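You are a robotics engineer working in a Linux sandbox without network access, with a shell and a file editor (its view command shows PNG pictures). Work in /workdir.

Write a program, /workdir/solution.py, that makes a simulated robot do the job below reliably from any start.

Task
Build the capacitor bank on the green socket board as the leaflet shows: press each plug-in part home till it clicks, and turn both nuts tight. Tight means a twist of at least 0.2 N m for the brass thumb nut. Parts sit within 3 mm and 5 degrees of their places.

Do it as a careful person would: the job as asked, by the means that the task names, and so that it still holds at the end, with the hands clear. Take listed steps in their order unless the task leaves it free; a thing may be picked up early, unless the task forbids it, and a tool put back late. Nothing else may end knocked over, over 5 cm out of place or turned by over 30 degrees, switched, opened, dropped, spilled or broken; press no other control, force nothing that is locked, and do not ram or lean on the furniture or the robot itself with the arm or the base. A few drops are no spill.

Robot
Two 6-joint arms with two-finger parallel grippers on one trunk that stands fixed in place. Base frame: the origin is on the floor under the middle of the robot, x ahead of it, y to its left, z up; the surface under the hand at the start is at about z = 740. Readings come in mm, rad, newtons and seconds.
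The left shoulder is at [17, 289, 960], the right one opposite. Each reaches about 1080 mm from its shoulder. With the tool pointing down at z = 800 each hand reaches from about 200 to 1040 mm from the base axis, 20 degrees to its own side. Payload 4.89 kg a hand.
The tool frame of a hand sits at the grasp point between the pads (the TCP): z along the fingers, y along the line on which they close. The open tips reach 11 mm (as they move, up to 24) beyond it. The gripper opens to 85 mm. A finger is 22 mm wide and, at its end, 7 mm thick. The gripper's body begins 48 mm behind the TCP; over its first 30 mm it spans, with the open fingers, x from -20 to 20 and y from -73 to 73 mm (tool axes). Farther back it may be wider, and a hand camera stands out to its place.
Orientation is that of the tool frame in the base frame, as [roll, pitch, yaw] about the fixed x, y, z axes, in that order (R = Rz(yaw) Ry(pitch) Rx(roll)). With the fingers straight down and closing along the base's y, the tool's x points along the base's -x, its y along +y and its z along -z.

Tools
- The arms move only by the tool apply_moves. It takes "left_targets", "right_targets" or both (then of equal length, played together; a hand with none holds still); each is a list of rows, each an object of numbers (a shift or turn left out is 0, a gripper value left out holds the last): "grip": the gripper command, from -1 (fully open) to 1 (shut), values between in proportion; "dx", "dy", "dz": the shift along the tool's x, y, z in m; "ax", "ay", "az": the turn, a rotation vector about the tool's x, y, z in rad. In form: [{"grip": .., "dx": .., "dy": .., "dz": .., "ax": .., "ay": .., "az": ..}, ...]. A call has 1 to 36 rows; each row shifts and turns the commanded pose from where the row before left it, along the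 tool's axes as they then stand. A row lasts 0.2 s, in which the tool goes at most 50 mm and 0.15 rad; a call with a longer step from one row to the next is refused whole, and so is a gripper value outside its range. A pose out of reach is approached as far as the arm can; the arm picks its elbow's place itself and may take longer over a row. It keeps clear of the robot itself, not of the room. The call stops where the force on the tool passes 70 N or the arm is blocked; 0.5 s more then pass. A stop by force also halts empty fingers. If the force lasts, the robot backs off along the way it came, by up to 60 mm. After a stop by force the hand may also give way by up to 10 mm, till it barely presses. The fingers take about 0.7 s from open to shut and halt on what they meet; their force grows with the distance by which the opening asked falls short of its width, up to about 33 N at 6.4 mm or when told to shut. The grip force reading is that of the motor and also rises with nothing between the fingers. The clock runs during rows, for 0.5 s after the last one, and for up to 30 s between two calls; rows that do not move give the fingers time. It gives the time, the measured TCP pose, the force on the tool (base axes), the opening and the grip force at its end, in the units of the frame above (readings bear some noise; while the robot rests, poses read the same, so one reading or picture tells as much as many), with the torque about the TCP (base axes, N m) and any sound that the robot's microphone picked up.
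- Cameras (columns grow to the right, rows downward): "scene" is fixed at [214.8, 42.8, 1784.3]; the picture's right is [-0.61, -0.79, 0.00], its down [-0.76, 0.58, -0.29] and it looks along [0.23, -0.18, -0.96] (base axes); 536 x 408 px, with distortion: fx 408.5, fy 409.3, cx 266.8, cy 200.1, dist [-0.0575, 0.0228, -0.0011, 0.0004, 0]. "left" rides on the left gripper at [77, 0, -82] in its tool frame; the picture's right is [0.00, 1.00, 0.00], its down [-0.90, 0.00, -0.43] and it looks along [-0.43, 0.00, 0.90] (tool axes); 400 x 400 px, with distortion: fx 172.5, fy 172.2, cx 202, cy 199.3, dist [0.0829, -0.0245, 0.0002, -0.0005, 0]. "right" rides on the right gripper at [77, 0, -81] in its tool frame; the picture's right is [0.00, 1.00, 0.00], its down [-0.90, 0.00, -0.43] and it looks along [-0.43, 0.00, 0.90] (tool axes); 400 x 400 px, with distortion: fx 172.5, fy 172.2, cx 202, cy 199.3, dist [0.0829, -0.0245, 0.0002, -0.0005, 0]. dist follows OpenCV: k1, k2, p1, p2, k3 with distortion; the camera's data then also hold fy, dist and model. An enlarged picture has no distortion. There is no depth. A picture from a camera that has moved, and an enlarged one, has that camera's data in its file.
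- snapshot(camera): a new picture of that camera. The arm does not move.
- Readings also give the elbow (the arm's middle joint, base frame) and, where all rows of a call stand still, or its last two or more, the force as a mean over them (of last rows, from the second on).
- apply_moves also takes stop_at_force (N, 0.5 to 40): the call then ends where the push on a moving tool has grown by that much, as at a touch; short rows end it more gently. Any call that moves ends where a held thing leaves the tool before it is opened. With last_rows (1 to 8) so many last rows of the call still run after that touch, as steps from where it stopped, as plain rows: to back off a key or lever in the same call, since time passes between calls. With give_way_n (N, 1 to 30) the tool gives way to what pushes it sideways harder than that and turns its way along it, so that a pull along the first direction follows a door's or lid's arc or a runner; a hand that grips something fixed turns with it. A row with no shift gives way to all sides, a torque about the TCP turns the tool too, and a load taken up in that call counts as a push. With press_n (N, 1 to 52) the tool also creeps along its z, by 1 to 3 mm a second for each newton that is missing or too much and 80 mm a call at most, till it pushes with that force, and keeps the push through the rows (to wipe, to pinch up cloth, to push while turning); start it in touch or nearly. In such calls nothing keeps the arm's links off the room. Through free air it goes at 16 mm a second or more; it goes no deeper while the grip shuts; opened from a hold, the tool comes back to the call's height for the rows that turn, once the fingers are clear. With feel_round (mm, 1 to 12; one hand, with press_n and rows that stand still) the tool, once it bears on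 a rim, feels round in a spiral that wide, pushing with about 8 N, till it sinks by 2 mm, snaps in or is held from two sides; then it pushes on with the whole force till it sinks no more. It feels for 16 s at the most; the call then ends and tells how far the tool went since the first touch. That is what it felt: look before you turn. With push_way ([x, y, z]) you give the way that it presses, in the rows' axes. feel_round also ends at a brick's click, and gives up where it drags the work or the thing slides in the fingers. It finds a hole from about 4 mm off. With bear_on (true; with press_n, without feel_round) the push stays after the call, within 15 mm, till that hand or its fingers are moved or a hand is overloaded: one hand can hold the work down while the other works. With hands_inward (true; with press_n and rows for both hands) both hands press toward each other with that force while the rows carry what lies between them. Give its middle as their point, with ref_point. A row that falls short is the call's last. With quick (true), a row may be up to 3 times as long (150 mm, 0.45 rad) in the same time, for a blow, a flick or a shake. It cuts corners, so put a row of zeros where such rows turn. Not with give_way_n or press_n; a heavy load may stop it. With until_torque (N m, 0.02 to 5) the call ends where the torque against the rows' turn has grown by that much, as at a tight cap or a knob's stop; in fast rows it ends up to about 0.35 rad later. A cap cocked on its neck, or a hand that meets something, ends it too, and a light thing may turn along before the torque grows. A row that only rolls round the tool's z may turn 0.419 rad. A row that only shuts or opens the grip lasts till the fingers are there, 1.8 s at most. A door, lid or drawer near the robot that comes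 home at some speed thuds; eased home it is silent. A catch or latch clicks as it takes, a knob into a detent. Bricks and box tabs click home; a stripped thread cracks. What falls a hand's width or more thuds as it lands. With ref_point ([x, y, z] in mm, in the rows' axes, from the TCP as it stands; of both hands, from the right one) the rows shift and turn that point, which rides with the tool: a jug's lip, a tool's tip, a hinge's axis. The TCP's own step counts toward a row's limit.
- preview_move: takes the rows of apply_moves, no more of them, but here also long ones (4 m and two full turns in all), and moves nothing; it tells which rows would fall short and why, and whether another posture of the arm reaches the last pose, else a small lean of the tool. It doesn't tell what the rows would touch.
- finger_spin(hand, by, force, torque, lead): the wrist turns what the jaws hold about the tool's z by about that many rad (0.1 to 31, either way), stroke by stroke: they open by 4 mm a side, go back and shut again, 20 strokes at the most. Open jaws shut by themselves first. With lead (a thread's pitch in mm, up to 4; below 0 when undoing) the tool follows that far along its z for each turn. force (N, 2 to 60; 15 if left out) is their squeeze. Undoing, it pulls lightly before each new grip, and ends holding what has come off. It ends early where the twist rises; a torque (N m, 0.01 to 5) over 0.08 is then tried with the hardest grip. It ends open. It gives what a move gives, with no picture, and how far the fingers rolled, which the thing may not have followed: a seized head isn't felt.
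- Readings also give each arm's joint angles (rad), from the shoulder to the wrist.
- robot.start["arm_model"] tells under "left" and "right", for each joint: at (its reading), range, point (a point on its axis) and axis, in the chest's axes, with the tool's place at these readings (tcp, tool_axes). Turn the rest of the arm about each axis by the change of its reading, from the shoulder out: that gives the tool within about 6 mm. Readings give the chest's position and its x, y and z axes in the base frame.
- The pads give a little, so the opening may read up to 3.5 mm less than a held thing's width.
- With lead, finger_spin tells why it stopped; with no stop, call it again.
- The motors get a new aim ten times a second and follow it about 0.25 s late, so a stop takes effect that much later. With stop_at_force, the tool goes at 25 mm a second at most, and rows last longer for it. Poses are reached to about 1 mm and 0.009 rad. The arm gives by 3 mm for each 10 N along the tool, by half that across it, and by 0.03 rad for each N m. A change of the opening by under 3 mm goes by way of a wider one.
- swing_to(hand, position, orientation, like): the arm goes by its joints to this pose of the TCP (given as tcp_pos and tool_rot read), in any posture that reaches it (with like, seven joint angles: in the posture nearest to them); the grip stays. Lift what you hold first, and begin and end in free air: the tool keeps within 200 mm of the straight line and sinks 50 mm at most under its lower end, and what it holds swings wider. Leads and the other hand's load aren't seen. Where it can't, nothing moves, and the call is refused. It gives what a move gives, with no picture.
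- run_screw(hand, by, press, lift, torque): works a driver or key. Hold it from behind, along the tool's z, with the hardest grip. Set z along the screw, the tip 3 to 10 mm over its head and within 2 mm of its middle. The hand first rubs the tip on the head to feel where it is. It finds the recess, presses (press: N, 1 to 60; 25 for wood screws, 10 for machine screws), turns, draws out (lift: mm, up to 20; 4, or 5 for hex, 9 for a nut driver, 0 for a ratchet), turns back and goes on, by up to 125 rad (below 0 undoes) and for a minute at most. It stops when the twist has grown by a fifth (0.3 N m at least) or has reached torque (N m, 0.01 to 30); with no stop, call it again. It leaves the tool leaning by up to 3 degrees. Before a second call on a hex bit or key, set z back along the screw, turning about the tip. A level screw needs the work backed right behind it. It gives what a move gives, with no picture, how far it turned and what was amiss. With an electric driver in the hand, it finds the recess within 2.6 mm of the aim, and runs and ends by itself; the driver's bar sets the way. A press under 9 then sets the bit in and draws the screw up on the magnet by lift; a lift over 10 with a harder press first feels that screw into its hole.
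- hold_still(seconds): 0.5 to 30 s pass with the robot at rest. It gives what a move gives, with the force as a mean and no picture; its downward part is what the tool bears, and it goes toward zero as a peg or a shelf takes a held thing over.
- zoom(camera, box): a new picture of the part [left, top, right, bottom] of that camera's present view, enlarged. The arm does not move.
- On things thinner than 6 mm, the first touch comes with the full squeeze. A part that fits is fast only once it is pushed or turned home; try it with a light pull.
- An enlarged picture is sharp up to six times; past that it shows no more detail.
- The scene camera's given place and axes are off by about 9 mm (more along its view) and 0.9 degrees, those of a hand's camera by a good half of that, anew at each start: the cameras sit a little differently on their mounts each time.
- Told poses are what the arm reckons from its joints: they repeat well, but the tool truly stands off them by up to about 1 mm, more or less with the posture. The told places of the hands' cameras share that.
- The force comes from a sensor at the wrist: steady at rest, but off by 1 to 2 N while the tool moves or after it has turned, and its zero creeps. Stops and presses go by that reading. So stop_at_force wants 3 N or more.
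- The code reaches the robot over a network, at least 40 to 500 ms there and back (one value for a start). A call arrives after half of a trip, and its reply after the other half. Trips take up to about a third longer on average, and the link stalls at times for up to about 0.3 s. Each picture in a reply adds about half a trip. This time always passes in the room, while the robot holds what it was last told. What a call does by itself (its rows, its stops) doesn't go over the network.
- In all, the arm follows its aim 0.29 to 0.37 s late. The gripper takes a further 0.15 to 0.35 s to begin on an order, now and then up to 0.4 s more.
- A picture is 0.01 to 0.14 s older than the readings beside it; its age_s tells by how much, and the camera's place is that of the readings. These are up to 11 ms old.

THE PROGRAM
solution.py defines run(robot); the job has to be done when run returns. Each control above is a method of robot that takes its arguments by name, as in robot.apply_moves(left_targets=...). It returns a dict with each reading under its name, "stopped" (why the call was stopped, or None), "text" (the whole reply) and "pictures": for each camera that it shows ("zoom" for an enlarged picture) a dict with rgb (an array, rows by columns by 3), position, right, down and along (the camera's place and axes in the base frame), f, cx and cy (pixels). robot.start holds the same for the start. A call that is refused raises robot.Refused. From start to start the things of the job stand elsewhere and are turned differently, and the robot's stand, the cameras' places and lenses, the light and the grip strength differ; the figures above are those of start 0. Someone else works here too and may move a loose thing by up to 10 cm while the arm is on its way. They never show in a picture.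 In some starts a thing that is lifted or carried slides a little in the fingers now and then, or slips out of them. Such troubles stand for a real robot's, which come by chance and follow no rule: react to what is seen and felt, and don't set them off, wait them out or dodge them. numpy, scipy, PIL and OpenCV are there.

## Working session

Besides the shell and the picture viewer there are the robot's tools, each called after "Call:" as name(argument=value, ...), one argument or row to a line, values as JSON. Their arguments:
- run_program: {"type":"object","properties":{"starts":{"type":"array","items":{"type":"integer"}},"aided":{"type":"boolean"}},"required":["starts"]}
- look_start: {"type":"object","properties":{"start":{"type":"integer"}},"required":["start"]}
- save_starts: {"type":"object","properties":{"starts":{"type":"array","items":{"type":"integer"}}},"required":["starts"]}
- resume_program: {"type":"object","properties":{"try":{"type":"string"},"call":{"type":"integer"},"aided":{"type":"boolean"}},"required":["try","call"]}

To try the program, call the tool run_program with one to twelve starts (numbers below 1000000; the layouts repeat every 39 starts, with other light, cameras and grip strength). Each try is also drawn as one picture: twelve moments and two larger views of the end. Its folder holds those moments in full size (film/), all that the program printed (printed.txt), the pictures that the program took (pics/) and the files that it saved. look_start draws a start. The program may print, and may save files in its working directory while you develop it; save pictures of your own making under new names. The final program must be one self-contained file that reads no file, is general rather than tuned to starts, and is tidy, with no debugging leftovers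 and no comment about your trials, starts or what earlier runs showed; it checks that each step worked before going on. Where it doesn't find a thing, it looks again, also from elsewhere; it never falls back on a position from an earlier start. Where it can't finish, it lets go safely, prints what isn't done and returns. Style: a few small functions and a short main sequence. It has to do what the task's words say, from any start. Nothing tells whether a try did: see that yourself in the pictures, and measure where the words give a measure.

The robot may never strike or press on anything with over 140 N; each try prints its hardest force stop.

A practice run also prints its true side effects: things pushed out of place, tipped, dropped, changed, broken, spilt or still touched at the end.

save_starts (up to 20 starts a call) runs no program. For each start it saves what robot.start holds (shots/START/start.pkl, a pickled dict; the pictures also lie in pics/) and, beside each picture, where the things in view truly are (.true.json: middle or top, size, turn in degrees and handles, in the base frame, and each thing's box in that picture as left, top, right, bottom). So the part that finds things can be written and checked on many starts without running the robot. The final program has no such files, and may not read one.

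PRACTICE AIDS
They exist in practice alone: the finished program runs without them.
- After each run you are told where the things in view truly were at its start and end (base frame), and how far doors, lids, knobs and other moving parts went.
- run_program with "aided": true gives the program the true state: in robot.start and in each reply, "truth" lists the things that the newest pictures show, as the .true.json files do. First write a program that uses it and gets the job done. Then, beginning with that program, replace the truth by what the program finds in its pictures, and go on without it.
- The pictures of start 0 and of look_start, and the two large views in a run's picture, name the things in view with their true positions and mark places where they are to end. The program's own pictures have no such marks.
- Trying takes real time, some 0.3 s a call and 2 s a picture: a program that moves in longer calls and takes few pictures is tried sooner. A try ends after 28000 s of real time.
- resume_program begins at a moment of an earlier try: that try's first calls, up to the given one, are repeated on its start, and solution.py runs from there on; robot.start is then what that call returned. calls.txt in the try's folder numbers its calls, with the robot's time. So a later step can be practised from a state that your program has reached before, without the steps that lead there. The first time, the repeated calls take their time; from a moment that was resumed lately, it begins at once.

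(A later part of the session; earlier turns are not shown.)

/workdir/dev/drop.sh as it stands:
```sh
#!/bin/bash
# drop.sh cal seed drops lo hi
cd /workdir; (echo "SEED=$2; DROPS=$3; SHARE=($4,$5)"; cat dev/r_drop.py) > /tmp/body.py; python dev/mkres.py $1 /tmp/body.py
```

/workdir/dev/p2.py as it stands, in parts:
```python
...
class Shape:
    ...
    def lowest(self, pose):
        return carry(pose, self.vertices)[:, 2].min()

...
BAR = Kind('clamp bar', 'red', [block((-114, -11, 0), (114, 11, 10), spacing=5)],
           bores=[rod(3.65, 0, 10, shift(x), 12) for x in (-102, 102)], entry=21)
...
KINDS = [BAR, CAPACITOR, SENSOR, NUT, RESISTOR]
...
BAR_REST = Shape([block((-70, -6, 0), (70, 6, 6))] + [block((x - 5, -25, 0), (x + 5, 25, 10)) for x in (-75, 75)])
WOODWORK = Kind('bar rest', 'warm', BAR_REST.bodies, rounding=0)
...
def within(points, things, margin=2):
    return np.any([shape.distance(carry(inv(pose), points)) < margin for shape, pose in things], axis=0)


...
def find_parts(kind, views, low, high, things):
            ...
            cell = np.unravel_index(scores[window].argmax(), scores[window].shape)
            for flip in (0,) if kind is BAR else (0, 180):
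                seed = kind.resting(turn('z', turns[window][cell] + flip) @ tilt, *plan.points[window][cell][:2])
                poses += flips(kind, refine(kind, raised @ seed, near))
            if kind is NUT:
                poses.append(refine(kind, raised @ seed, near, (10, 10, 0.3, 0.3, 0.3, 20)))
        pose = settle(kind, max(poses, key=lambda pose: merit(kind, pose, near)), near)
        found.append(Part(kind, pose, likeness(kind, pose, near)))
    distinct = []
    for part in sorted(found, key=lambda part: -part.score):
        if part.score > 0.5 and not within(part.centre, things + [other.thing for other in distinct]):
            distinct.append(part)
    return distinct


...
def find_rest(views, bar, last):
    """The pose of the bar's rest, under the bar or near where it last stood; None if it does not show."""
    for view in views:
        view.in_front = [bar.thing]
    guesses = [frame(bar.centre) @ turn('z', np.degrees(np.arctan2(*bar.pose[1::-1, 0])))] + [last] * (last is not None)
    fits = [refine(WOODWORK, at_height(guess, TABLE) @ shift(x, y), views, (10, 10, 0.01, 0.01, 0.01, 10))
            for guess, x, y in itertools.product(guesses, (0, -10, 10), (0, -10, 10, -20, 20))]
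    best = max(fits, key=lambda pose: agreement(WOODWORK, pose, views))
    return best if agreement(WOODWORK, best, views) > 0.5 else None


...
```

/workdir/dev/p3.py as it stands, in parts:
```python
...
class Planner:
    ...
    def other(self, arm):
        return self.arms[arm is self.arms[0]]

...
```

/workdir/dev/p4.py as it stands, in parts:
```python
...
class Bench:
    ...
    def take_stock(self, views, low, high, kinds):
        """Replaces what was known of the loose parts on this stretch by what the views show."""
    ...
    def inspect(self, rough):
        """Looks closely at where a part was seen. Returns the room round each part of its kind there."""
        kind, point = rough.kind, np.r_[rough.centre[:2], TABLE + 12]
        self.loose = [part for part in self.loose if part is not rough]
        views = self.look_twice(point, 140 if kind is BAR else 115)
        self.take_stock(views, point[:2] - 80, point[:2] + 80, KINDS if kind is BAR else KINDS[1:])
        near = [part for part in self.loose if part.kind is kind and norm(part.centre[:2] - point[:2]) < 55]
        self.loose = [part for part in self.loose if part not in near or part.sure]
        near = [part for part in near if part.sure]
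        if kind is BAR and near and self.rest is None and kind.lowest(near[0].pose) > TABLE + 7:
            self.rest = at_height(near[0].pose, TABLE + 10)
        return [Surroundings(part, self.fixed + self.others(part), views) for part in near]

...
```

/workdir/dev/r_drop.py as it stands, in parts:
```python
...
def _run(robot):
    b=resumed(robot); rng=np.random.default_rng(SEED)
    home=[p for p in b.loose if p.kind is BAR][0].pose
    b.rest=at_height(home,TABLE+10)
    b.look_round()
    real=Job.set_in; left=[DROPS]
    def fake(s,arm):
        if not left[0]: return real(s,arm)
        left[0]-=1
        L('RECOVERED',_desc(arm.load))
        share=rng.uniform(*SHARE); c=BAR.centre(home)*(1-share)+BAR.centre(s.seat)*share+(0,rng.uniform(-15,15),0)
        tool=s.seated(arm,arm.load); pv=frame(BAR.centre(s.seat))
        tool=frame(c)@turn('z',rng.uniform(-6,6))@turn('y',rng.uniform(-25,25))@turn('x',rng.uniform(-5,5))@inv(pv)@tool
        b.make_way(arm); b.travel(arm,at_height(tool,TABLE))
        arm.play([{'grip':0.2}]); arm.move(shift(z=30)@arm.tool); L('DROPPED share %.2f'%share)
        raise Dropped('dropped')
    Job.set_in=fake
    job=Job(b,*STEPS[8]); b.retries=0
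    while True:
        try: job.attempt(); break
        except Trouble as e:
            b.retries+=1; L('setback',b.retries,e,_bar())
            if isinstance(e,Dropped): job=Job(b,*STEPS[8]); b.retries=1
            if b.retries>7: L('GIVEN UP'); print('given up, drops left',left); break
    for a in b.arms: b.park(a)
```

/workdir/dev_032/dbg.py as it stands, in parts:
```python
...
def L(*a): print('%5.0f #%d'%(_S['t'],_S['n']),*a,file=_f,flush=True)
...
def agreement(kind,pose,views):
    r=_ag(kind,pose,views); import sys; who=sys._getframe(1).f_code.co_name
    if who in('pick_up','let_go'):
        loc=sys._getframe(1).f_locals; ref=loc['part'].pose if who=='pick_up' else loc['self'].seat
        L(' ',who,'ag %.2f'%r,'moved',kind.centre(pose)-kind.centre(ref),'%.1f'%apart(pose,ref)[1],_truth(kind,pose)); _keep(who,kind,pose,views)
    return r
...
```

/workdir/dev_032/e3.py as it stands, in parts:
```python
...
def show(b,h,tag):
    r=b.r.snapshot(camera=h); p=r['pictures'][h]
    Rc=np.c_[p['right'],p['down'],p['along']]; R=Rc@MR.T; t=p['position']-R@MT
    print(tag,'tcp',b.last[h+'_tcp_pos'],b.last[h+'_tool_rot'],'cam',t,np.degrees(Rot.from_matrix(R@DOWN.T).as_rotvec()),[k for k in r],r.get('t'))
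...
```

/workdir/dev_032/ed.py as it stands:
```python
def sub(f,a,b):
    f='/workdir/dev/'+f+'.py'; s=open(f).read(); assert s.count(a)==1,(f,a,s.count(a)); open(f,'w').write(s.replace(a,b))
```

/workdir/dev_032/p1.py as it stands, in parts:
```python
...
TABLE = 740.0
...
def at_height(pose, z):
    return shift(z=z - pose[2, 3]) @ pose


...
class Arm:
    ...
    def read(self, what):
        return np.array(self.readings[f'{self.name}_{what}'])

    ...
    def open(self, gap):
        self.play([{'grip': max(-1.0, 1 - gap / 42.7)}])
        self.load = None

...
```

```bash
cd /workdir; cat > /tmp/e.py <<'EOF'
exec(open('/workdir/dev/ed.py').read())
sub('p2', '''    """The pose of the bar's rest, under the bar or near where it last stood; None if it does not show."""
    for view in views:
        view.in_front = [bar.thing]
''', '''    """The pose of the bar's rest, under the bar or near where it last stood; the last one if it does not show."""
    views = [copy.copy(view) for view in views]
    for view in views:
        view.in_front = [bar.thing]
''')
sub('p2', "return best if agreement(WOODWORK, best, views) > 0.5 else None", "return best if agreement(WOODWORK, best, views) > 0.45 else last")
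sub('p4', '''        self.take_stock(views, point[:2] - 80, point[:2] + 80, KINDS if kind is BAR else KINDS[1:])
''', '''        self.take_stock(views, point[:2] - 80, point[:2] + 80, KINDS if kind is BAR else KINDS[1:])
''')
sub('p4', '''        if kind is BAR and near and self.rest is None and kind.lowest(near[0].pose) > TABLE + 7:
            self.rest = at_height(near[0].pose, TABLE + 10)
''', '''        if kind is BAR and near:
            self.rest = find_rest(views, near[0], self.rest)
''')
sub('p2', '''        if part.score > 0.5 and not within(part.centre, things + [other.thing for other in distinct]):
''', '''        if part.score > 0.5 and not within(part.centre, firm + [other.thing for other in distinct]):
''')
sub('p2', '''    distinct = []
''', '''    distinct, firm = [], [thing for thing in things if thing[0] is not BAR_REST]
''')
EOF
python /tmp/e.py; sed -n 1,30p dev/p1.py; sed -i 's/b.rest=at_height(home,TABLE+10)/b.rest=at_height(home,TABLE)/' dev/r_drop.py; cat dev/mkres.py; cat dev/dbg.py
```

```text
"""Builds the capacitor bank: six capacitors, sensor, resistor, clamp bar and two thumb nuts.

The hand cameras are calibrated on the board's holes, and the parts are found by fitting their shapes to pictures.
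Each part is lifted, passed to the other hand if it has to be turned upright, made fast in its seat and checked there.
A step that goes wrong raises Trouble and is tried again from a fresh look.

Lengths are in mm, angles in degrees, and poses are 4 x 4 matrices in the robot's base frame.
"""
import collections
import contextlib
import functools
import itertools

import cv2
import numpy as np
from scipy import ndimage
from scipy.optimize import least_squares
from scipy.spatial.transform import Rotation

TABLE = 740.0
SOCKET_TOP = TABLE + 22
FREE_AIR = TABLE + 94
inv = np.linalg.inv
norm = np.linalg.norm


class Trouble(Exception):
    """A step did not come out as it should."""


# mkres.py cal.pkl body.py : builds a dev-only solution that resumes with a stored calibration
import sys,base64,subprocess
blob=base64.b64encode(open(sys.argv[1],'rb').read()).decode()
head='''

import base64
_CAL=pickle.loads(base64.b64decode("%s"))
def resumed(robot,built=8):
    class R:
        Refused=robot.Refused
        start={**robot.start,'arm_model':_CAL['model'],'pictures':{n:{**l,'rgb':np.zeros((400,400,3))} for n,l in _CAL['lens'].items()}}
        def __getattr__(s,n): return getattr(robot,n)
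    b=Bench(R())
    for a,m,o,t in zip(b.arms,_CAL['mounts'],_CAL['offsets'],_CAL['tints']): a.mount,a.offset,a.table_tint=m,o,t
    b.board,b.leaflet,b.built=_CAL['board'],_CAL['leaflet'],list(STEPS[:built])
    K={k.name:k for k in KINDS}
    b.loose=[Part(K[k],p,s) for k,p,s in _CAL['loose'] if K[k] in [kk for kk,_ in STEPS[built:]]]
    return b
'''%blob
open('/tmp/res.py','w').write(head+open(sys.argv[2]).read())
subprocess.run(['/workdir/dev/mk.sh','dev/dbg.py','/tmp/res.py'])


# ================= DEV ONLY
import pickle, time, traceback, resource
_f=open('log.txt','w'); _S={'truth':None,'t':0,'n':0}; _M=[]
def L(*a): print('%5.0f #%d'%(_S['t'],_S['n']),*a,file=_f,flush=True)
np.set_printoptions(precision=1,suppress=True,linewidth=200)
class _Spy:
    def __init__(s,r): s.r=r; s.start=r.start; s.Refused=r.Refused
    def __getattr__(s,n):
        def f(**k):
            r=getattr(s.r,n)(**k); _S['n']+=1; _S['t']=r.get('t',_S['t'])
            if n=='zoom': _S['truth']=r.get('truth'); _S['pic']=r['pictures']['zoom']
            if n!='zoom' and (r.get('stopped') or r.get('heard') or 'feel_round' in k or 'until_torque' in k or n=='finger_spin'):
                h=k.get('hand') or ('left' if 'left_targets' in k else 'right')
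                L('  CALL',n,h[0],{a:b for a,b in k.items() if 'targets' not in a and a not in('push_way','hand')},'stop:',str(r.get('stopped')).split('hand): ')[-1][:60],'heard:',r.get('heard'),'tcp',r.get(h+'_tcp_pos'),'F',r.get(h+'_force'),'gap',r.get(h+'_grip_width'),[l[:70] for l in r['text'].split('\n') if ('rolled' in l or 'felt' in l or 'first touch' in l) and 'stopped' not in l])
            return r
        return f
def _truth(kind,pose):
    tr=_S['truth']; tr=tr['things'] if isinstance(tr,dict) else tr
    c=kind.whole.centre(pose); c=c+(0 if not kind.pins else 0)
    T=[t for t in tr or [] if kind.name in t['name']]
    if not T: return ''
    t=min(T,key=lambda t:norm(t['centre']-c))
    if norm(t['centre']-c)>25: return ''
    return 'err %s tilt %.1f/%s'%(c-t['centre'],np.degrees(np.arccos(np.clip(pose[2,2],-1,1))),t.get('tilt'))
def _desc(g):
    m=carry(inv(g.pose),g.kind.middle); return 'w%d lean%.1f u%.1f d%.1f a%d'%(g.width,g.lean,m[0],tip(g.width)-m[2],g.area)
_look=Arm.look; _V=[]
def _look2(s,p):
    v=_look(s,p); v.raw=dict(_S['pic']); _V.append(v); return v
Arm.look=_look2
def _keep(tag,kind,pose,views,**k):
    _M.append(dict(tag=tag,t=_S['t'],kind=kind.name,pose=pose,truth=_S['truth'],views=[dict(pic=v.raw,camera=v.camera,tint=v.arm.table_tint,arm=v.arm.name,tool=frame(v.arm.offset)@v.told,front=[(round(2*sh.bodies[0].vertices[:,1].min()),p) for sh,p in v.in_front if sh not in (PALM,LEAFLET)]) for v in views],**k))
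def _wrap(cls,name,after):
    old=getattr(cls,name)
    def new(s,*a,**k):
        if name in('attempt',): _V.clear()
        n0=len(_V); before=[x.load for x in s.arms]
        try: r=old(s,*a,**k)
        except Trouble as e:
            if not getattr(e,'told',0): L('TROUBLE in',name,e,'gaps',[x.gap for x in s.arms]); e.told=1
            if name=='measure' and _V[n0:] and a[0].load: _keep('lost',s.kind,a[0].tool@inv(a[0].load.pose),_V[n0:])
            raise
        except Exception as e:
            if not getattr(e,'told',0): L('EXCEPTION in',name,traceback.format_exc()[-700:]); e.told=1
            raise
        after(s,r,a,_V[n0:],before); return r
    setattr(cls,name,new)
def _m(s,r,a,V,b):
    old=b[s.arms.index(a[0])]; exp=a[0].tool@inv(old.pose); d=inv(a[0].tool)@r@inv(exp)@a[0].tool
    L(' measure',a[0].name[0],len(V),_desc(a[0].load),'moved',a[0].tool[:3,:3].T@(s.kind.centre(r)-s.kind.centre(exp)),'%.1f'%np.degrees(twist(np.eye(4),d)[1]),'ag %.2f'%agreement(s.kind,r,V),'gap %.1f'%a[0].read('grip_width'),_truth(s.kind,r))
    _keep('measure',s.kind,r,V,expected=exp)
_wrap(Job,'measure',_m)
def _c(s,r,a,V,b):
    ro=s.route(r.arm,r.grip); t=r.part.pose@r.grip.pose
    L('PICK',s.kind.name,r.part.centre,'sc %.2f'%r.part.score,r.arm.name[0],_desc(r.grip),'tilt %.0f play'%np.degrees(np.arccos(min(1,-t[2,2]))),r.play,'c%.1f'%r.cost,'->',('aside' if ro.grip is None else 'direct' if ro.meeting is None else _desc(ro.grip)))
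_wrap(Job,'choose',_c)
def _i(s,r,a,V,b):
    L(' inspect',a[0].kind.name,a[0].centre,'%.2f'%a[0].score,[(x.part.centre.round().tolist(),round(float(x.part.score),2),_truth(x.part.kind,x.part.pose)) for x in r])
    _keep('inspect',a[0].kind,r[0].part.pose if r else a[0].pose,V)
_wrap(Bench,'inspect',_i)
_wrap(Bench,'review',lambda s,r,a,V,b:_keep('survey',BAR,s.board,s.views,loose=[(p.kind.name,p.pose,p.score) for p in s.loose],built=len(s.built),leaflet=s.leaflet) or L('STOCK board',s.board[:3,3],'leaflet',s.leaflet[:2,3],[(p.kind.name.split()[-1][:3],*p.centre[:2].round().astype(int).tolist(),round(float(p.score),2)) for p in s.loose]))
def _s(s,r,a,V,b): L(' set_in',r,'at',(a[0].tool@inv(a[0].load.pose)-s.seat)[:3,3])
_wrap(Job,'set_in',_s)
_wrap(Job,'occupant',lambda s,r,a,V,b:(L(' occupant',None if r is None else (r-s.seat)[:3,3]),_keep('occupant',s.kind,s.seat if r is None else r,V)))
_fp=find_plate
def find_plate(views,low,high):
    p,s=_fp(views,low,high); tr=_S['truth']; tr=(tr['things'] if isinstance(tr,dict) else tr) or []
    L(' plate',p[:2,3],'%.2f yaw %.2f'%(s,np.degrees(np.arctan2(p[1,0],p[0,0]))),[(t['centre'][:2],t['yaw']) for t in tr if 'board' in t['name']]); return p,s
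def _tr(tag):
    tr=_S['truth']; tr=(tr['things'] if isinstance(tr,dict) else tr) or []
_wrap(Bench,'lay_aside',lambda s,r,a,V,b:L(' done lay_aside'))
_wrap(Bench,'find_board',lambda *a:None)
for _n in ('hand_over','draw_clear','pick_up','tighten','let_go','attempt','make_fast'): _wrap(Job,_n,lambda s,r,a,V,b,_n=_n:L(' done',_n) if _n not in('pick_up','attempt','let_go') else None)
_ag=agreement
def agreement(kind,pose,views):
    r=_ag(kind,pose,views); import sys; who=sys._getframe(1).f_code.co_name
    if who in('pick_up','let_go'):
        loc=sys._getframe(1).f_locals; ref=loc['part'].pose if who=='pick_up' else loc['self'].seat
        L(' ',who,'ag %.2f'%r,'moved',kind.centre(pose)-kind.centre(ref),'%.1f'%apart(pose,ref)[1],_truth(kind,pose)); _keep(who,kind,pose,views)
    return r
_run=run
def run(robot):
    t=time.time()
    try: _run(_Spy(robot))
    except Exception: L(traceback.format_exc()); print(traceback.format_exc()[-600:])
    pickle.dump(_M,open('m.pkl','wb')); L('END real %.0f'%(time.time()-t),'rss',resource.getrusage(resource.RUSAGE_SELF).ru_maxrss//1000)
```

```bash
cd /workdir; sed -n 30,250p dev/p1.py
```

```text
# ---------------------------------------------------------------- geometry

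def frame(at=(0, 0, 0), axes=np.eye(3)):
    pose = np.eye(4)
    pose[:3, :3], pose[:3, 3] = axes, at
    return pose


def shift(x=0.0, y=0.0, z=0.0):
    return frame((x, y, z))


def turn(axis, degrees):
    return frame(axes=cv2.Rodrigues(np.eye(3)['xyz'.index(axis)] * np.radians(degrees))[0])


def nudge(step):
    """The pose made of a shift and a rotation vector in radians."""
    return frame(step[:3], cv2.Rodrigues(np.array(step[3:], float))[0])


def carry(pose, points):
    return np.asarray(points) @ pose[:3, :3].T + pose[:3, 3]


def twist(a, b):
    """The rotation vector from pose a to pose b, in the axes of a."""
    return Rotation.from_matrix(a[:3, :3].T @ b[:3, :3]).as_rotvec()


def apart(a, b):
    """The distance and the angle between two poses."""
    return norm(a[:3, 3] - b[:3, 3]), np.degrees(norm(twist(a, b)))


def at_height(pose, z):
    return shift(z=z - pose[2, 3]) @ pose


def corners(low, high):
    return np.array(list(itertools.product(*zip(low, high))), float)


DOWN = turn('y', 180)


# ---------------------------------------------------------------- the arms

class Arm:
    """One arm with its gripper and its hand camera."""
    JOINTS = [0, 1, 3, 4, 5, 6]

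    def __init__(self, robot, name, readings):
        self.robot, self.name, self.readings = robot, name, readings
        self.side = 1 if name == 'left' else -1
        self.offset, self.load = np.zeros(3), None
        model, chest = readings['arm_model'][name], readings['chest position']
        self.rest, self.limits, points, axes = (
            np.array(model[key])[self.JOINTS] for key in ('at', 'range', 'point', 'axis'))
        self.points, self.axes = points + chest, axes / norm(axes, axis=1, keepdims=True)
        self.rest_tool = frame(np.add(model['tcp'], chest),
                               Rotation.from_matrix(np.transpose(model['tool_axes'])).as_matrix())
        self.lens = picture = readings['pictures'][name]
        camera_axes = np.c_[picture['right'], picture['down'], picture['along']]
        self.mount = inv(self.tool) @ frame(picture['position'], Rotation.from_matrix(camera_axes).as_matrix())

    def read(self, what):
        return np.array(self.readings[f'{self.name}_{what}'])

    @property
    def told(self):
        return frame(self.read('tcp_pos'), Rotation.from_euler('xyz', self.read('tool_rot')).as_matrix())

    @property
    def tool(self):
        return frame(self.offset) @ self.told

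    @property
    def gap(self):
        return round(float(self.read('grip_width')))

    def forward(self, joints):
        """The tool's pose at these joint angles, with a point on each joint's axis and that axis."""
        chain, points, axes = np.eye(4), [], []
        for point, axis, angle in zip(self.points, self.axes, joints - self.rest):
            points.append(carry(chain, point))
            axes.append(chain[:3, :3] @ axis)
            swing = cv2.Rodrigues(axis * angle)[0]
            chain = chain @ frame(point - swing @ point, swing)
        return chain @ self.rest_tool, np.array(points), np.array(axes)

    def solve(self, goal):
        """The joint angles for a pose, or None where it is not comfortably in reach."""
        joints = self.rest.copy()
        heading = self.rest_tool[:2, 0] @ goal[:2, :2]
        joints[5] -= np.arctan2(heading[1], heading[0]) * np.sign(self.axes[5] @ self.rest_tool[:3, 2])
        for _ in range(40):
            pose, points, axes = self.forward(joints)
            miss = np.r_[(goal - pose)[:3, 3] / 300, pose[:3, :3] @ twist(pose, goal)]
            if norm(miss) < 1e-3:
                joints[5] = (joints[5] + np.pi) % (2 * np.pi) - np.pi
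                room = np.minimum(joints - self.limits[:, 0], self.limits[:, 1] - joints)
                fine = room.min() > 0.08 and joints[2] > 0.25 and np.sin(joints[4]) > 0.3
                return joints if fine else None
            slopes = np.r_[np.cross(axes, pose[:3, 3] - points).T / 300, axes.T]
            step = np.linalg.solve(slopes.T @ slopes + 1e-4 * np.eye(6), slopes.T @ miss)
            joints += step / max(1, np.abs(step).max() / 0.4)
        return None

    def reaches(self, *poses):
        """Whether the arm can go from each of these neighbouring poses to the next without unwinding its wrist."""
        joints = [self.solve(pose) for pose in poses]
        return all(angles is not None for angles in joints) and np.abs(np.diff(joints, axis=0)).max(initial=0) < 1.5

    def call(self, control, **arguments):
        try:
            reply = getattr(self.robot, control)(**arguments)
        except self.robot.Refused as refusal:
            raise Trouble(f'the robot refused a call: {refusal}') from refusal
        self.readings.update(reply)
        return reply

    def play(self, rows, **options):
        for first in range(0, len(rows), 36):
            reply = self.call('apply_moves', **{self.name + '_targets': rows[first:first + 36]}, **options)
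            if reply['stopped']:
                break
        return reply

    def path(self, goal, stride):
        """Poses along the straight line to the goal, turning the way that the wrist can."""
        start, now = self.tool, self.read('joint angles')[self.JOINTS]
        distance, angle = apart(start, goal)
        end = self.solve(goal)
        if end is None and angle > 20:
            raise Trouble(f'the {self.name} hand cannot reach {goal[:3, 3].round()}')
        by_joints = angle > 20 or end is not None and abs(end[5] - now[5]) > np.pi
        for count in itertools.count(int(max(distance / stride, angle / 8.4)) + 1):
            poses = [start]
            for share in np.arange(1, count) / count:
                axes = (self.forward(now + (end - now) * share)[0] if by_joints
                        else start @ nudge(np.r_[0, 0, 0, twist(start, goal) * share]))
                poses.append(frame((start + (goal - start) * share)[:3, 3], axes[:3, :3]))
            poses.append(goal)
            if max(apart(a, b)[1] for a, b in zip(poses, poses[1:])) < 8.5:
                return poses

    def slide(self, goal, stride, **options):
        poses = self.path(goal, stride)
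        steps = [np.r_[(inv(a) @ b)[:3, 3] / 1000, twist(a, b)] for a, b in zip(poses, poses[1:])]
        rows = [dict(zip(('dx', 'dy', 'dz', 'ax', 'ay', 'az'), step.tolist())) for step in steps]
        return self.play(rows + [{'dx': 0.0}], **options)

    def move(self, goal, stride=48):
        """Moves the tool straight to the goal, through free space."""
        stopped = None
        for tolerance in (0.5, 3):
            if not stopped and max(apart(self.tool, goal)) > tolerance:
                stopped = self.slide(goal, stride)['stopped'] or norm(self.read('force')) > 20 and 'it is in touch'
        if max(apart(self.tool, goal)) > 6:
            raise Trouble(f'the {self.name} hand did not get through ({stopped or "it fell short"})')

    def feel(self, goal, force=7):
        """Moves the tool gently towards the goal and tells whether it got there without touching anything."""
        return not self.slide(goal, 5, stop_at_force=force)['stopped']

    def lift(self, idle, way_out=np.eye(4)):
        """Pulls lightly, and tells whether the part comes free; idle is the force in free air. Leaves a fast one."""
        if way_out[:3, 3].any():
            self.feel(way_out @ self.tool)
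        self.slide(shift(z=10) @ self.tool, 4)
        free = (idle - self.read('force'))[2] < 4
        if not free:
            self.slide(shift(z=-10) @ self.tool, 4)
        return free

    def press(self, force, radius):
        """Pushes straight down, feeling round for a way in. Tells whether something clicked."""
        reply = self.play([{'dx': 0.0}] * 2, press_n=force, feel_round=radius, push_way=(-self.tool[2, :3]).tolist())
        return 'snap' in str(reply.get('heard'))

    def spin(self, **how):
        """Turns what lies between the fingers clockwise. Tells whether the twist rose to the torque given."""
        return 'torque' in str(self.call('finger_spin', hand=self.name, **how)['stopped'])

    def open(self, gap):
        self.play([{'grip': max(-1.0, 1 - gap / 42.7)}])
        self.load = None

    def shut(self):
        self.play([{'grip': 1.0}])

    def holds(self, width):
        return abs(self.gap - width) <= 3

    def parts(self, tool):
        """The hand and what it carries, as (shape, pose), with the tool placed so."""
        load = [(self.load.kind.whole, tool @ inv(self.load.pose))] if self.load else []
        return [(hand(self.gap, 0), tool)] + load

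    def aloft(self, tool):
        """The tool's pose raised as far as it takes to pass over the board and the parts."""
        return shift(z=max(0, FREE_AIR - min(shape.lowest(pose) for shape, pose in self.parts(tool)))) @ tool

    def eye_at(self, point, yaw=0, tilt=0):
        """The tool's pose that puts the camera at this point."""
        return frame(point) @ turn('z', yaw) @ DOWN @ turn('y', tilt) @ frame(-self.mount[:3, 3])

    def look(self, points):
        """An enlarged picture that takes in these points."""
        seen = carry(inv(self.tool @ self.mount), points)
        flat = seen[:, :2] / np.maximum(seen[:, 2:], 10)
        square = np.minimum((flat ** 2).sum(1, keepdims=True), 2)
        bend = 1 + self.lens['dist'][0] * square + self.lens['dist'][1] * square ** 2
        size = self.lens['rgb'].shape[0]
        spots = np.clip(flat * bend * self.lens['f'] + (self.lens['cx'], self.lens['cy']), 0, size)
        side = max(np.ptp(spots, axis=0).max(), size / 6)
        corner = np.clip((spots.min(0) + spots.max(0) - side) / 2, 0, size - side)
        reply = self.call('zoom', camera=self.name, box=np.r_[corner, corner + side].tolist())
        return View(self, reply['pictures']['zoom'])
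```

```bash
cd /workdir; sed -i 's/^import contextlib$/import contextlib\nimport copy/' dev/p1.py; cat > /tmp/e.py <<'EOF'
s=open('/workdir/dev/dbg.py').read()
if 'find_rest' not in s:
    s=s.replace("def _tr(tag):", """_fr=find_rest
def find_rest(views,bar,last):
    p=_fr(views,bar,last); tr=_S['truth']; tr=(tr['things'] if isinstance(tr,dict) else tr) or []
    L(' rest',None if p is None else (p[:2,3],'%.1f'%np.degrees(np.arctan2(p[1,0],p[0,0]))),'kept' if p is last else 'new',[(t['centre'][:2],t['yaw']) for t in tr if 'rest' in t['name']]); return p
def _tr(tag):""")
    open('/workdir/dev/dbg.py','w').write(s)
EOF
python /tmp/e.py; grep -n "drop.sh\|SEED" runs/036*/printed.txt 2>/dev/null | head; head -40 runs/036*/log.txt | cut -c1-220; ls runs | tail -5
```

```text
  727 #16 STOCK board [649.9  29.8 762. ] leaflet [809.9 122.8] [('bar', 579, 48, 0.97), ('nut', 768, -302, 1.0), ('nut', 525, -176, 1.0), ('nut', 688, -381, 0.75), ('nut', 688, -447, 0.71), ('nut', 911, -328, 0.65), ('n
  742 #19  plate [649.   29.1] 0.91 yaw 0.17 [([650.0, 30.0], -90.0)]
  748 #24  inspect clamp bar [578.6  47.7 752.3] 0.97 [([579.0, 48.0, 751.0], 1.0, 'err [-0.5 -1.  -0.3] tilt 35.3/144')]
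  758 #28   CALL apply_moves l {'stop_at_force': 4} stop: the force on the tool changed by as much as was asked; the c heard: None tcp [578.7, 48.5, 784.8] F [0.0, 0.1, 1.9] gap 0.0 []
  766 #32  done draw_clear
  766 #32 TROUBLE in choose a clamp bar was hemmed in and had to be drawn clear gaps [85, 85]
  766 #32 setback 1 a clamp bar was hemmed in and had to be drawn clear [(' bar', [579.0, 49.0, 751.0], -90.0, 144), ('rest', [536.0, 50.0, 745.0], -94.0, 0)]
  769 #35  plate [649.7  29.2] 0.92 yaw 0.18 [([650.0, 30.0], -90.0)]
  773 #39  occupant None
  777 #43  inspect clamp bar [560.5  48.  750.7] 1.00 [([566.0, 48.0, 745.0], 1.0, 'err [-0.4 -0.9 -0.4] tilt 0.0/180')]
  788 #46   CALL apply_moves l {'stop_at_force': 4} stop: the force on the tool changed by as much as was asked; the c heard: None tcp [565.9, 47.9, 773.8] F [0.0, 0.4, 2.1] gap 0.0 []
  795 #50  done draw_clear
  795 #50 TROUBLE in choose a clamp bar was hemmed in and had to be drawn clear gaps [85, 85]
  795 #50 setback 2 a clamp bar was hemmed in and had to be drawn clear [(' bar', [566.0, 49.0, 745.0], -90.0, 180), ('rest', [530.0, 50.0, 745.0], -90.0, 0)]
  797 #52  plate [649.2  28.9] 0.92 yaw 0.21 [([650.0, 30.0], -90.0)]
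  801 #56  occupant None
  805 #60  inspect clamp bar [547.6  48.2 744.6] 1.00 [([548.0, 49.0, 745.0], 0.99, 'err [-0.6 -0.4 -0.1] tilt 0.0/180')]
  816 #63   CALL apply_moves l {'stop_at_force': 4} stop: the force on the tool changed by as much as was asked; the c heard: None tcp [548.6, 48.6, 773.6] F [0.1, -0.6, 1.3] gap 0.0 []
  823 #67  done draw_clear
  823 #67 TROUBLE in choose a clamp bar was hemmed in and had to be drawn clear gaps [85, 85]
  823 #67 setback 3 a clamp bar was hemmed in and had to be drawn clear [(' bar', [549.0, 49.0, 745.0], -90.0, 180), ('rest', [513.0, 51.0, 745.0], -90.0, 0)]
  825 #69  plate [649.5  29.1] 0.93 yaw 0.13 [([650.0, 30.0], -90.0)]
  829 #73  occupant None
  833 #77  inspect clamp bar [530.4  48.7 744.9] 0.99 []
  852 #93 STOCK board [649.9  29.8 762. ] leaflet [809.9 121.8] [('nut', 769, -302, 0.99), ('nut', 687, -383, 0.92), ('nut', 687, -449, 0.87), ('nut', 526, -174, 0.67), ('nut', 466, 380, 0.65), ('nut', 862, -278, 0.53), 
  852 #93 TROUBLE in choose no clamp bar could be lifted gaps [85, 85]
  852 #93 setback 4 no clamp bar could be lifted [(' bar', [532.0, 49.0, 745.0], -91.0, 180)]
  872 #96  plate [649.5  28.9] 0.92 yaw 0.18 [([650.0, 30.0], -90.0)]
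  876 #100  occupant None
  893 #116 STOCK board [649.9  29.8 762. ] leaflet [809.9 122.8] [('nut', 525, -175, 1.0), ('nut', 768, -302, 0.97), ('nut', 687, -381, 0.86), ('nut', 686, -447, 0.84), ('nut', 863, -236, 0.58), ('nut', 943, -260, 0.52),
  893 #116 TROUBLE in choose no clamp bar could be lifted gaps [85, 85]
  893 #116 setback 5 no clamp bar could be lifted [(' bar', [532.0, 49.0, 745.0], -91.0, 180), ('rest', [496.0, 51.0, 745.0], -91.0, 0)]
  915 #119  plate [649.5  29.2] 0.92 yaw 0.21 [([650.0, 30.0], -90.0)]
  920 #124  occupant None
  937 #140 STOCK board [649.9  29.8 762. ] leaflet [809.9 122.8] [('nut', 769, -303, 1.0), ('nut', 525, -176, 1.0), ('nut', 687, -384, 0.88), ('nut', 687, -448, 0.87), ('nut', 859, -239, 0.61), ('nut', 860, -280, 0.59), 
  937 #140 TROUBLE in choose no clamp bar could be lifted gaps [85, 85]
  937 #140 setback 6 no clamp bar could be lifted [(' bar', [532.0, 49.0, 745.0], -91.0, 180), ('rest', [496.0, 51.0, 745.0], -91.0, 0)]
  956 #143  plate [649.5  29. ] 0.93 yaw 0.18 [([650.0, 30.0], -90.0)]
  961 #148  occupant None
  978 #164 STOCK board [649.9  29.8 762. ] leaflet [809.9 122.8] [('nut', 769, -301, 1.0), ('nut', 527, -175, 1.0), ('nut', 688, -379, 0.76), ('nut', 688, -447, 0.7), ('nut', 911, -327, 0.65), ('nut', 870, -375, 0.6), ('
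033_start42231
033_start43441
034_start37388
035_start37388
036_start37388
```

```bash
cd /workdir; dev/drop.sh runs/034_start37388/cal.pkl 1 4 0.0 1.0
```

```text
1657 solution.py
```

Call:
resume_program(
  try="033_start37388",
  call=353,
  aided=true,
)

```text
start 37388: the program ran to its end; ended at 1539 s after 450 calls; force stops 0; side effects: none; picture: runs/037_start37388/film.png
truly, at the start (base frame, mm): red clamp bar middle [538.0, 50.0, 755.0], turned -96.0 degrees; yellow tank capacitor middle [418.0, 227.0, 750.0], turned -150.0 degrees; yellow tank capacitor middle [476.0, 3.0, 750.0], turned -58.0 degrees; yellow tank capacitor middle [748.0, 39.0, 750.0], turned 67.0 degrees; yellow tank capacitor middle [702.0, 331.0, 767.0], turned -88.0 degrees; yellow tank capacitor middle [762.0, 108.0, 750.0], turned -66.0 degrees; yellow tank capacitor middle [422.0, 139.0, 750.0], turned -111.0 degrees; blue current sensor middle [537.0, -110.0, 748.0], turned -130.0 degrees; white bleeder resistor middle [411.0, -61.0, 753.0], turned -148.0 degrees; brass thumb nut middle [525.0, -176.0, 749.0], turned 126.0 degrees; brass thumb nut middle [768.0, -302.0, 749.0], turned -97.0 degrees; antistatic pad middle [595.0, 258.0, 747.0], turned -90.0 degrees; bar rest middle [538.0, 50.0, 745.0], turned -96.0 degrees; antistatic pad middle [704.0, 281.0, 747.0], turned -88.0 degrees; socket board middle [650.0, 30.0, 778.0], turned -90.0 degrees; yellow patch lead middle [576.0, -414.0, 743.0]
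truly, at the end (base frame, mm): red clamp bar middle [671.0, 31.0, 800.0], turned 90.0 degrees; yellow tank capacitor middle [670.0, -40.0, 774.0], turned 90.0 degrees; yellow tank capacitor middle [670.0, -12.0, 774.0], turned 90.0 degrees; yellow tank capacitor middle [670.0, 44.0, 774.0], turned -90.0 degrees; yellow tank capacitor middle [670.0, 72.0, 774.0], turned -90.0 degrees; yellow tank capacitor middle [670.0, 16.0, 775.0], turned -90.0 degrees; yellow tank capacitor middle [670.0, 100.0, 775.0], turned -90.0 degrees; blue current sensor middle [612.0, 82.0, 776.0], turned 90.0 degrees; white bleeder resistor middle [612.0, -22.0, 767.0], turned -90.0 degrees; brass thumb nut middle [525.0, -176.0, 749.0], turned 126.0 degrees; brass thumb nut middle [768.0, -302.0, 749.0], turned -97.0 degrees; yellow patch lead middle [576.0, -414.0, 743.0]; orange patch lead middle [576.0, -532.0, 743.0]; antistatic pad middle [596.0, 258.0, 747.0], turned -90.0 degrees; yellow patch plug middle [690.0, -381.0, 747.0], turned -90.0 degrees; yellow patch plug middle [690.0, -447.0, 747.0], turned -90.0 degrees
```

```bash
cd /workdir; grep -v "plate\|occupant None" runs/037*/log.txt | cut -c1-210
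```

```text
  728 #16 STOCK board [649.9  29.8 762. ] leaflet [809.9 122.8] [('bar', 578, 48, 0.98), ('nut', 768, -301, 1.0), ('nut', 525, -176, 1.0), ('nut', 688, -447, 0.73), ('nut', 688, -381, 0.71), ('nut', 869, -374, 
  750 #24  rest (array([535.6,  49.6]), '85.5') new [([536.0, 50.0], -94.0)]
  750 #24  inspect clamp bar [578.5  47.7 752. ] 0.98 [([579.0, 48.0, 751.0], 1.0, 'err [-0.4 -0.8 -0.4] tilt 35.0/144')]
  764 #28   CALL apply_moves l {'stop_at_force': 4} stop: the force on the tool changed by as much as was asked; the c heard: None tcp [578.5, 48.2, 784.8] F [0.0, -0.2, 0.3] gap 0.0 []
  771 #32  done draw_clear
  771 #32 TROUBLE in choose a clamp bar was hemmed in and had to be drawn clear gaps [84, 85]
  771 #32 setback 1 a clamp bar was hemmed in and had to be drawn clear [(' bar', [579.0, 49.0, 751.0], -90.0, 144), ('rest', [536.0, 50.0, 745.0], -94.0, 0)]
  781 #42  rest (array([527.1,  49.9]), '89.7') new [([527.0, 50.0], -90.0)]
  781 #42  inspect clamp bar [560.6  48.2 750.6] 1.00 [([563.0, 48.0, 745.0], 1.0, 'err [ 0.4 -0.2 -0. ] tilt 0.0/180')]
  794 #45   CALL apply_moves l {'stop_at_force': 4} stop: the force on the tool changed by as much as was asked; the c heard: None tcp [563.4, 47.7, 773.6] F [-0.3, 0.7, 2.0] gap 0.0 []
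  801 #49  done draw_clear
  801 #49 TROUBLE in choose a clamp bar was hemmed in and had to be drawn clear gaps [85, 85]
  801 #49 setback 2 a clamp bar was hemmed in and had to be drawn clear [(' bar', [563.0, 48.0, 745.0], -90.0, 180), ('rest', [527.0, 50.0, 745.0], -90.0, 0)]
  811 #59  rest (array([510.5,  50. ]), '89.8') new [([511.0, 51.0], -90.0)]
  811 #59  inspect clamp bar [545.4  47.8 745. ] 1.00 [([547.0, 48.0, 745.0], 0.99, 'err [-0.4 -0.6  0. ] tilt 0.0/180')]
  811 #59 PICK clamp bar [546.6  48.4 745. ] sc 0.99 l w22 lean0.0 u-15.0 d3.0 a132 tilt 0 play 7 c6.4 -> direct
  823 #63   pick_up ag 1.00 moved [-0.   0.1  0.1] 0.2 err [-0.5 -0.6  0.1] tilt 0.2/180
  832 #67 RECOVERED w22 lean0.0 u-15.0 d3.0 a132
  837 #70 DROPPED share 0.51
  837 #70 TROUBLE in attempt dropped gaps [34, 85]
  837 #70 setback 3 dropped [(' bar', [547.0, 49.0, 745.0], -90.0, 180), ('rest', [511.0, 51.0, 745.0], -90.0, 0)]
  857 #87 STOCK board [649.9  29.8 762. ] leaflet [809.9 121.8] [('bar', 563, 57, 0.96), ('nut', 769, -302, 0.99), ('nut', 526, -174, 0.89), ('nut', 687, -383, 0.87), ('nut', 686, -449, 0.86), ('nut', 465, 379,
  885 #99  rest (array([510.8,  49.9]), '89.7') new [([511.0, 51.0], -90.0)]
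  885 #99  inspect clamp bar [563.4  57.5 747.6] 0.96 [([564.0, 57.0, 745.0], 0.99, 'err [ 0.  -0.5 -0.1] tilt 0.0/0')]
  885 #99 PICK clamp bar [564.   57.5 744.9] sc 0.99 l w22 lean0.0 u-40.0 d0.0 a88 tilt 0 play 3.5 c11.3 -> aside
  897 #103   pick_up ag 1.00 moved [-0.1  0.   0.4] 0.1 err [-0.1 -0.5  0.3] tilt 0.1/0
  905 #107 TROUBLE in attempt the clamp bar needs a better grip gaps [22, 85]
  905 #107 setback 2 the clamp bar needs a better grip [(' bar', [564.0, 58.0, 745.0], -98.0, 0), ('rest', [511.0, 51.0, 745.0], -90.0, 0)]
  914 #110   CALL apply_moves l {'stop_at_force': 4} stop: the force on the tool changed by as much as was asked; the c heard: None tcp [430.9, 226.4, 782.0] F [0.4, 0.5, -1.4] gap 22.0 []
  917 #112  done lay_aside
  928 #122  rest (array([509.8,  49.7]), '88.9') new [([511.0, 51.0], -90.0)]
  928 #122  inspect clamp bar [469.9 225.8 745. ] 1.00 [([471.0, 226.0, 755.0], 0.9, 'err [-0.1 -0.1  1.7] tilt 0.0/4')]
  928 #122 PICK clamp bar [470.9 225.9 754.7] sc 0.90 l w22 lean0.0 u0.0 d3.0 a132 tilt 0 play 7 c3.4 -> direct
  938 #126   pick_up ag 0.87 moved [ 0.7 -0.  -0.7] 0.8 err [ 0.6 -0.1  0.9] tilt 0.8/4
  946 #130 RECOVERED w22 lean0.0 u0.0 d3.0 a132
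  952 #133 DROPPED share 0.42
  952 #133 TROUBLE in attempt dropped gaps [34, 85]
  952 #133 setback 3 dropped [(' bar', [471.0, 226.0, 753.0], 180.0, 4), ('rest', [511.0, 51.0, 745.0], -90.0, 0)]
  972 #150 STOCK board [649.9  29.8 762. ] leaflet [810.9 122.8] [('bar', 543, 46, 0.97), ('nut', 524, -176, 1.0), ('nut', 768, -303, 0.98), ('nut', 687, -381, 0.87), ('nut', 686, -446, 0.82), ('nut', 861, -331
 1002 #163  rest (array([509.8,  49.7]), '88.9') kept [([445.0, 50.0], -68.0)]
 1002 #163  inspect clamp bar [543.   46.3 746. ] 0.97 [([542.0, 47.0, 745.0], 1.0, 'err [ 0.  -0.2 -0.4] tilt 0.0/0')]
 1013 #166   CALL apply_moves l {'stop_at_force': 4} stop: the force on the tool changed by as much as was asked; the c heard: None tcp [542.5, 47.2, 773.7] F [0.5, 0.5, 1.2] gap 0.0 []
 1020 #170  done draw_clear
 1020 #170 TROUBLE in choose a clamp bar was hemmed in and had to be drawn clear gaps [85, 85]
 1020 #170 setback 2 a clamp bar was hemmed in and had to be drawn clear [(' bar', [542.0, 47.0, 745.0], -82.0, 0), ('rest', [445.0, 50.0, 745.0], -68.0, 0)]
 1030 #180  rest (array([509.8,  49.7]), '88.9') kept [([445.0, 50.0], -68.0)]
 1030 #180  inspect clamp bar [559.9  49.4 744.6] 1.00 [([559.0, 49.0, 746.0], 1.0, 'err [-0.6 -0.4  0.9] tilt 0.0/0')]
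 1030 #180 PICK clamp bar [559.4  48.6 745.9] sc 1.00 l w22 lean0.0 u15.0 d0.0 a88 tilt 0 play 5 c8.4 -> direct
 1041 #184   pick_up ag 1.00 moved [ 0.2  0.3 -0.5] 0.1 err [-0.4 -0.1  0.4] tilt 0.1/0
 1050 #188 RECOVERED w22 lean0.0 u15.0 d0.0 a88
 1054 #191 DROPPED share 0.75
 1054 #191 TROUBLE in attempt dropped gaps [34, 85]
 1054 #191 setback 3 dropped [(' bar', [560.0, 49.0, 745.0], -82.0, 0), ('rest', [445.0, 50.0, 745.0], -68.0, 0)]
 1074 #208 STOCK board [649.9  29.8 762. ] leaflet [809.9 121.8] [('bar', 635, 39, 0.65), ('nut', 525, -176, 1.0), ('nut', 769, -302, 0.99), ('nut', 686, -447, 0.88), ('nut', 687, -383, 0.87), ('nut', 859, -241
 1104 #220  rest (array([660.9,  32.1]), '90.5') new [([445.0, 50.0], -68.0)]
 1104 #220  inspect clamp bar [634.9  38.8 759.5] 0.65 [([635.0, 39.0, 757.0], 0.79, 'err [ 0.6 -1.1 -0.7] tilt 0.0/180')]
 1115 #223   CALL apply_moves l {'stop_at_force': 4} stop: the force on the tool changed by as much as was asked; the c heard: None tcp [634.6, 39.2, 786.6] F [0.0, 0.3, 0.9] gap 0.0 []
 1125 #227  done draw_clear
 1125 #227 TROUBLE in choose a clamp bar was hemmed in and had to be drawn clear gaps [85, 85]
 1125 #227 setback 2 a clamp bar was hemmed in and had to be drawn clear [(' bar', [634.0, 40.0, 758.0], -90.0, 180), ('rest', [445.0, 50.0, 745.0], -68.0, 0)]
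 1135 #238  rest (array([657.9,  48.4]), '90.5') new [([445.0, 50.0], -68.0)]
 1135 #238  inspect clamp bar [634.6  78.9 757.3] 0.79 [([635.0, 78.0, 758.0], 0.78, 'err [-0.1 -0.1 -0.1] tilt 0.0/180')]
 1135 #238 PICK clamp bar [634.9  77.9 757.9] sc 0.78 l w22 lean0.0 u-103.0 d0.0 a44 tilt 0 play 7 c14.9 -> aside
 1147 #242   pick_up ag 0.78 moved [ 0.2  0.3 -0.2] 0.4 err [ 0.   0.2 -0.3] tilt 0.4/180
 1155 #246 TROUBLE in attempt the clamp bar needs a better grip gaps [22, 85]
 1155 #246 setback 3 the clamp bar needs a better grip [(' bar', [635.0, 78.0, 758.0], -90.0, 180), ('rest', [445.0, 50.0, 745.0], -68.0, 0)]
 1166 #250   CALL apply_moves l {'stop_at_force': 4} stop: the force on the tool changed by as much as was asked; the c heard: None tcp [364.8, 223.0, 769.2] F [-0.9, -0.2, 2.1] gap 22.0 []
 1170 #252  done lay_aside
 1182 #263  rest (array([672.1,  41.1]), '90.5') new [([445.0, 50.0], -68.0)]
 1182 #263  inspect clamp bar [467.9 221.8 745. ] 1.00 [([469.0, 223.0, 755.0], 0.92, 'err [ 2.4 -0.3  1.8] tilt 0.0/176')]
 1182 #263 PICK clamp bar [469.4 222.7 754.8] sc 0.92 l w22 lean0.0 u-0.0 d3.0 a132 tilt 0 play 7 c3.4 -> direct
 1191 #267   pick_up ag 1.00 moved [-1.1 -0.3 -0.2] 2.2 err [ 1.3 -0.6  1.6] tilt 2.0/176
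 1199 #271 RECOVERED w22 lean0.0 u-0.0 d3.0 a132
 1205 #274 DROPPED share 0.45
 1205 #274 TROUBLE in attempt dropped gaps [34, 85]
 1205 #274 setback 4 dropped [(' bar', [467.0, 223.0, 753.0], 0.0, 176), ('rest', [445.0, 50.0, 745.0], -68.0, 0)]
 1225 #291 STOCK board [649.9  29.8 762. ] leaflet [809.9 122.8] [('bar', 467, 38, 0.93), ('nut', 768, -302, 1.0), ('nut', 527, -175, 1.0), ('nut', 688, -381, 0.72), ('nut', 688, -447, 0.7), ('nut', 911, -328, 
 1249 #302  rest (array([690.4,  33.4]), '89.3') new [([445.0, 50.0], -68.0)]
 1249 #302  inspect clamp bar [466.9  38.1 755.8] 0.93 [([467.0, 34.0, 752.0], 0.87, 'err [-0.1 -1.8  0.2] tilt 0.0/4')]
 1249 #302 PICK clamp bar [466.9  34.2 752.2] sc 0.87 r w22 lean0.0 u103.0 d7.0 a220 tilt 0 play 7 c11.3 -> aside
 1265 #307   pick_up ag 0.00 moved [-0.4  1.1  0.7] 1.2 err [-0.5 -0.7  1. ] tilt 1.2/4
 1285 #324 STOCK board [649.9  29.8 762. ] leaflet [809.9 121.8] [('bar', 467, 36, 0.77), ('nut', 769, -302, 0.99), ('nut', 527, -175, 0.91), ('nut', 688, -383, 0.88), ('nut', 687, -449, 0.85), ('nut', 465, 380
 1285 #324 TROUBLE in pick_up the clamp bar is no longer where it was gaps [85, 84]
 1285 #324 setback 2 the clamp bar is no longer where it was [(' bar', [467.0, 36.0, 752.0], -88.0, 4)]
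 1314 #336  rest (array([704.9,  34.2]), '80.9') new [([445.0, 50.0], -68.0)]
 1314 #336  inspect clamp bar [467.3  36.3 749. ] 0.77 [([466.0, 33.0, 753.0], 0.96, 'err [-0.5 -3.   0.6] tilt 0.0/4')]
 1314 #336 PICK clamp bar [466.5  33.  752.6] sc 0.96 r w22 lean0.0 u-103.0 d5.0 a176 tilt 0 play 7 c11.5 -> aside
 1328 #341   pick_up ag 0.50 moved [ 0.2  0.6 -0.4] 1.1 err [-0.4 -2.5  0.2] tilt 1.0/4
 1350 #358 STOCK board [649.9  29.8 762. ] leaflet [810.9 122.8] [('bar', 466, 36, 0.78), ('nut', 525, -175, 1.0), ('nut', 768, -302, 0.98), ('nut', 687, -382, 0.86), ('nut', 685, -446, 0.84), ('nut', 863, -236
 1350 #358 TROUBLE in pick_up the clamp bar is no longer where it was gaps [85, 85]
 1350 #358 setback 3 the clamp bar is no longer where it was [(' bar', [467.0, 36.0, 752.0], -88.0, 4), ('rest', [445.0, 50.0, 745.0], -68.0, 0)]
 1379 #370  rest (array([708.4,  22.5]), '90.3') new [([445.0, 50.0], -68.0)]
 1379 #370  inspect clamp bar [466.1  36.  758.5] 0.78 [([467.0, 35.0, 752.0], 0.94, 'err [-0.2 -0.9 -0.3] tilt 0.0/4')]
 1379 #370 PICK clamp bar [466.8  35.1 751.7] sc 0.94 r w22 lean0.0 u103.0 d7.0 a220 tilt 0 play 7 c13.3 -> aside
 1392 #375   pick_up ag 0.00 moved [-0.1  0.1  0.9] 1.9 err [-0.3 -0.8  0.6] tilt 1.9/4
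 1412 #392 STOCK board [649.9  29.8 762. ] leaflet [809.9 122.8] [('bar', 467, 38, 0.95), ('nut', 525, -176, 1.0), ('nut', 769, -302, 1.0), ('nut', 687, -383, 0.87), ('nut', 686, -447, 0.87), ('nut', 860, -279,
 1412 #392 TROUBLE in pick_up the clamp bar is no longer where it was gaps [85, 85]
 1412 #392 setback 4 the clamp bar is no longer where it was [(' bar', [467.0, 36.0, 752.0], -88.0, 4), ('rest', [445.0, 50.0, 745.0], -68.0, 0)]
 1443 #405  rest (array([710.1,  33.3]), '84.5') new [([445.0, 50.0], -68.0)]
 1443 #405  inspect clamp bar [466.8  37.9 755.8] 0.95 [([467.0, 35.0, 753.0], 0.83, 'err [-0.4 -1.4  1.2] tilt 0.0/4')]
 1443 #405 PICK clamp bar [466.6  34.6 753.2] sc 0.83 r w22 lean0.0 u-103.0 d7.0 a220 tilt 0 play 7 c13.3 -> aside
 1458 #410   pick_up ag 0.61 moved [ 0.2 -0.3 -0.9] 0.7 err [-0.1 -1.7  0.3] tilt 0.7/4
 1466 #414 TROUBLE in attempt the clamp bar needs a better grip gaps [85, 22]
 1466 #414 setback 5 the clamp bar needs a better grip [(' bar', [467.0, 36.0, 752.0], -88.0, 4), ('rest', [445.0, 50.0, 745.0], -68.0, 0)]
 1476 #417   CALL apply_moves r {'stop_at_force': 4} stop: the force on the tool changed by as much as was asked; the c heard: None tcp [357.2, 236.8, 763.7] F [-0.4, -0.9, 1.3] gap 22.0 []
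 1479 #419  done lay_aside
 1497 #431  rest (array([710.1,  33.3]), '84.5') kept [([445.0, 50.0], -68.0)]
 1497 #431  inspect clamp bar [459.9 237.8 745. ] 1.00 [([462.0, 237.0, 753.0], 0.89, 'err [-0.  -0.1  0.4] tilt 0.0/4')]
 1497 #431 PICK clamp bar [462.  236.9 753.4] sc 0.89 l w22 lean0.0 u0.0 d3.0 a132 tilt 0 play 7 c3.4 -> direct
 1508 #436   pick_up ag 0.87 moved [ 0.6  0.  -0.4] 0.9 err [ 0.6 -0.1 -0. ] tilt 0.9/4
 1519 #442  measure l 1 w22 lean2.8 u0.6 d4.0 a156 moved [ 0.6  0.  -1. ] -2.8 ag 0.99 gap 22.0 err [ 0.5 -0.5  1.7] tilt 2.7/3
 1531 #445   CALL apply_moves l {'press_n': 9, 'feel_round': 3} stop: it sank and bears again, or is held from two sides; the comm heard: None tcp [670.5, 28.9, 821.5] F [-0.9, -0.9, 0.3] gap 22.0 ['the left to
 1531 #445  set_in True at [0.7 0.5 1.5]
 1534 #448   let_go ag 0.92 moved [0.9 0.4 1.3] 0.4 err [-0.2 -0.9  1.3] tilt 0.4/0
 1539 #450 END real 872 rss 629
```

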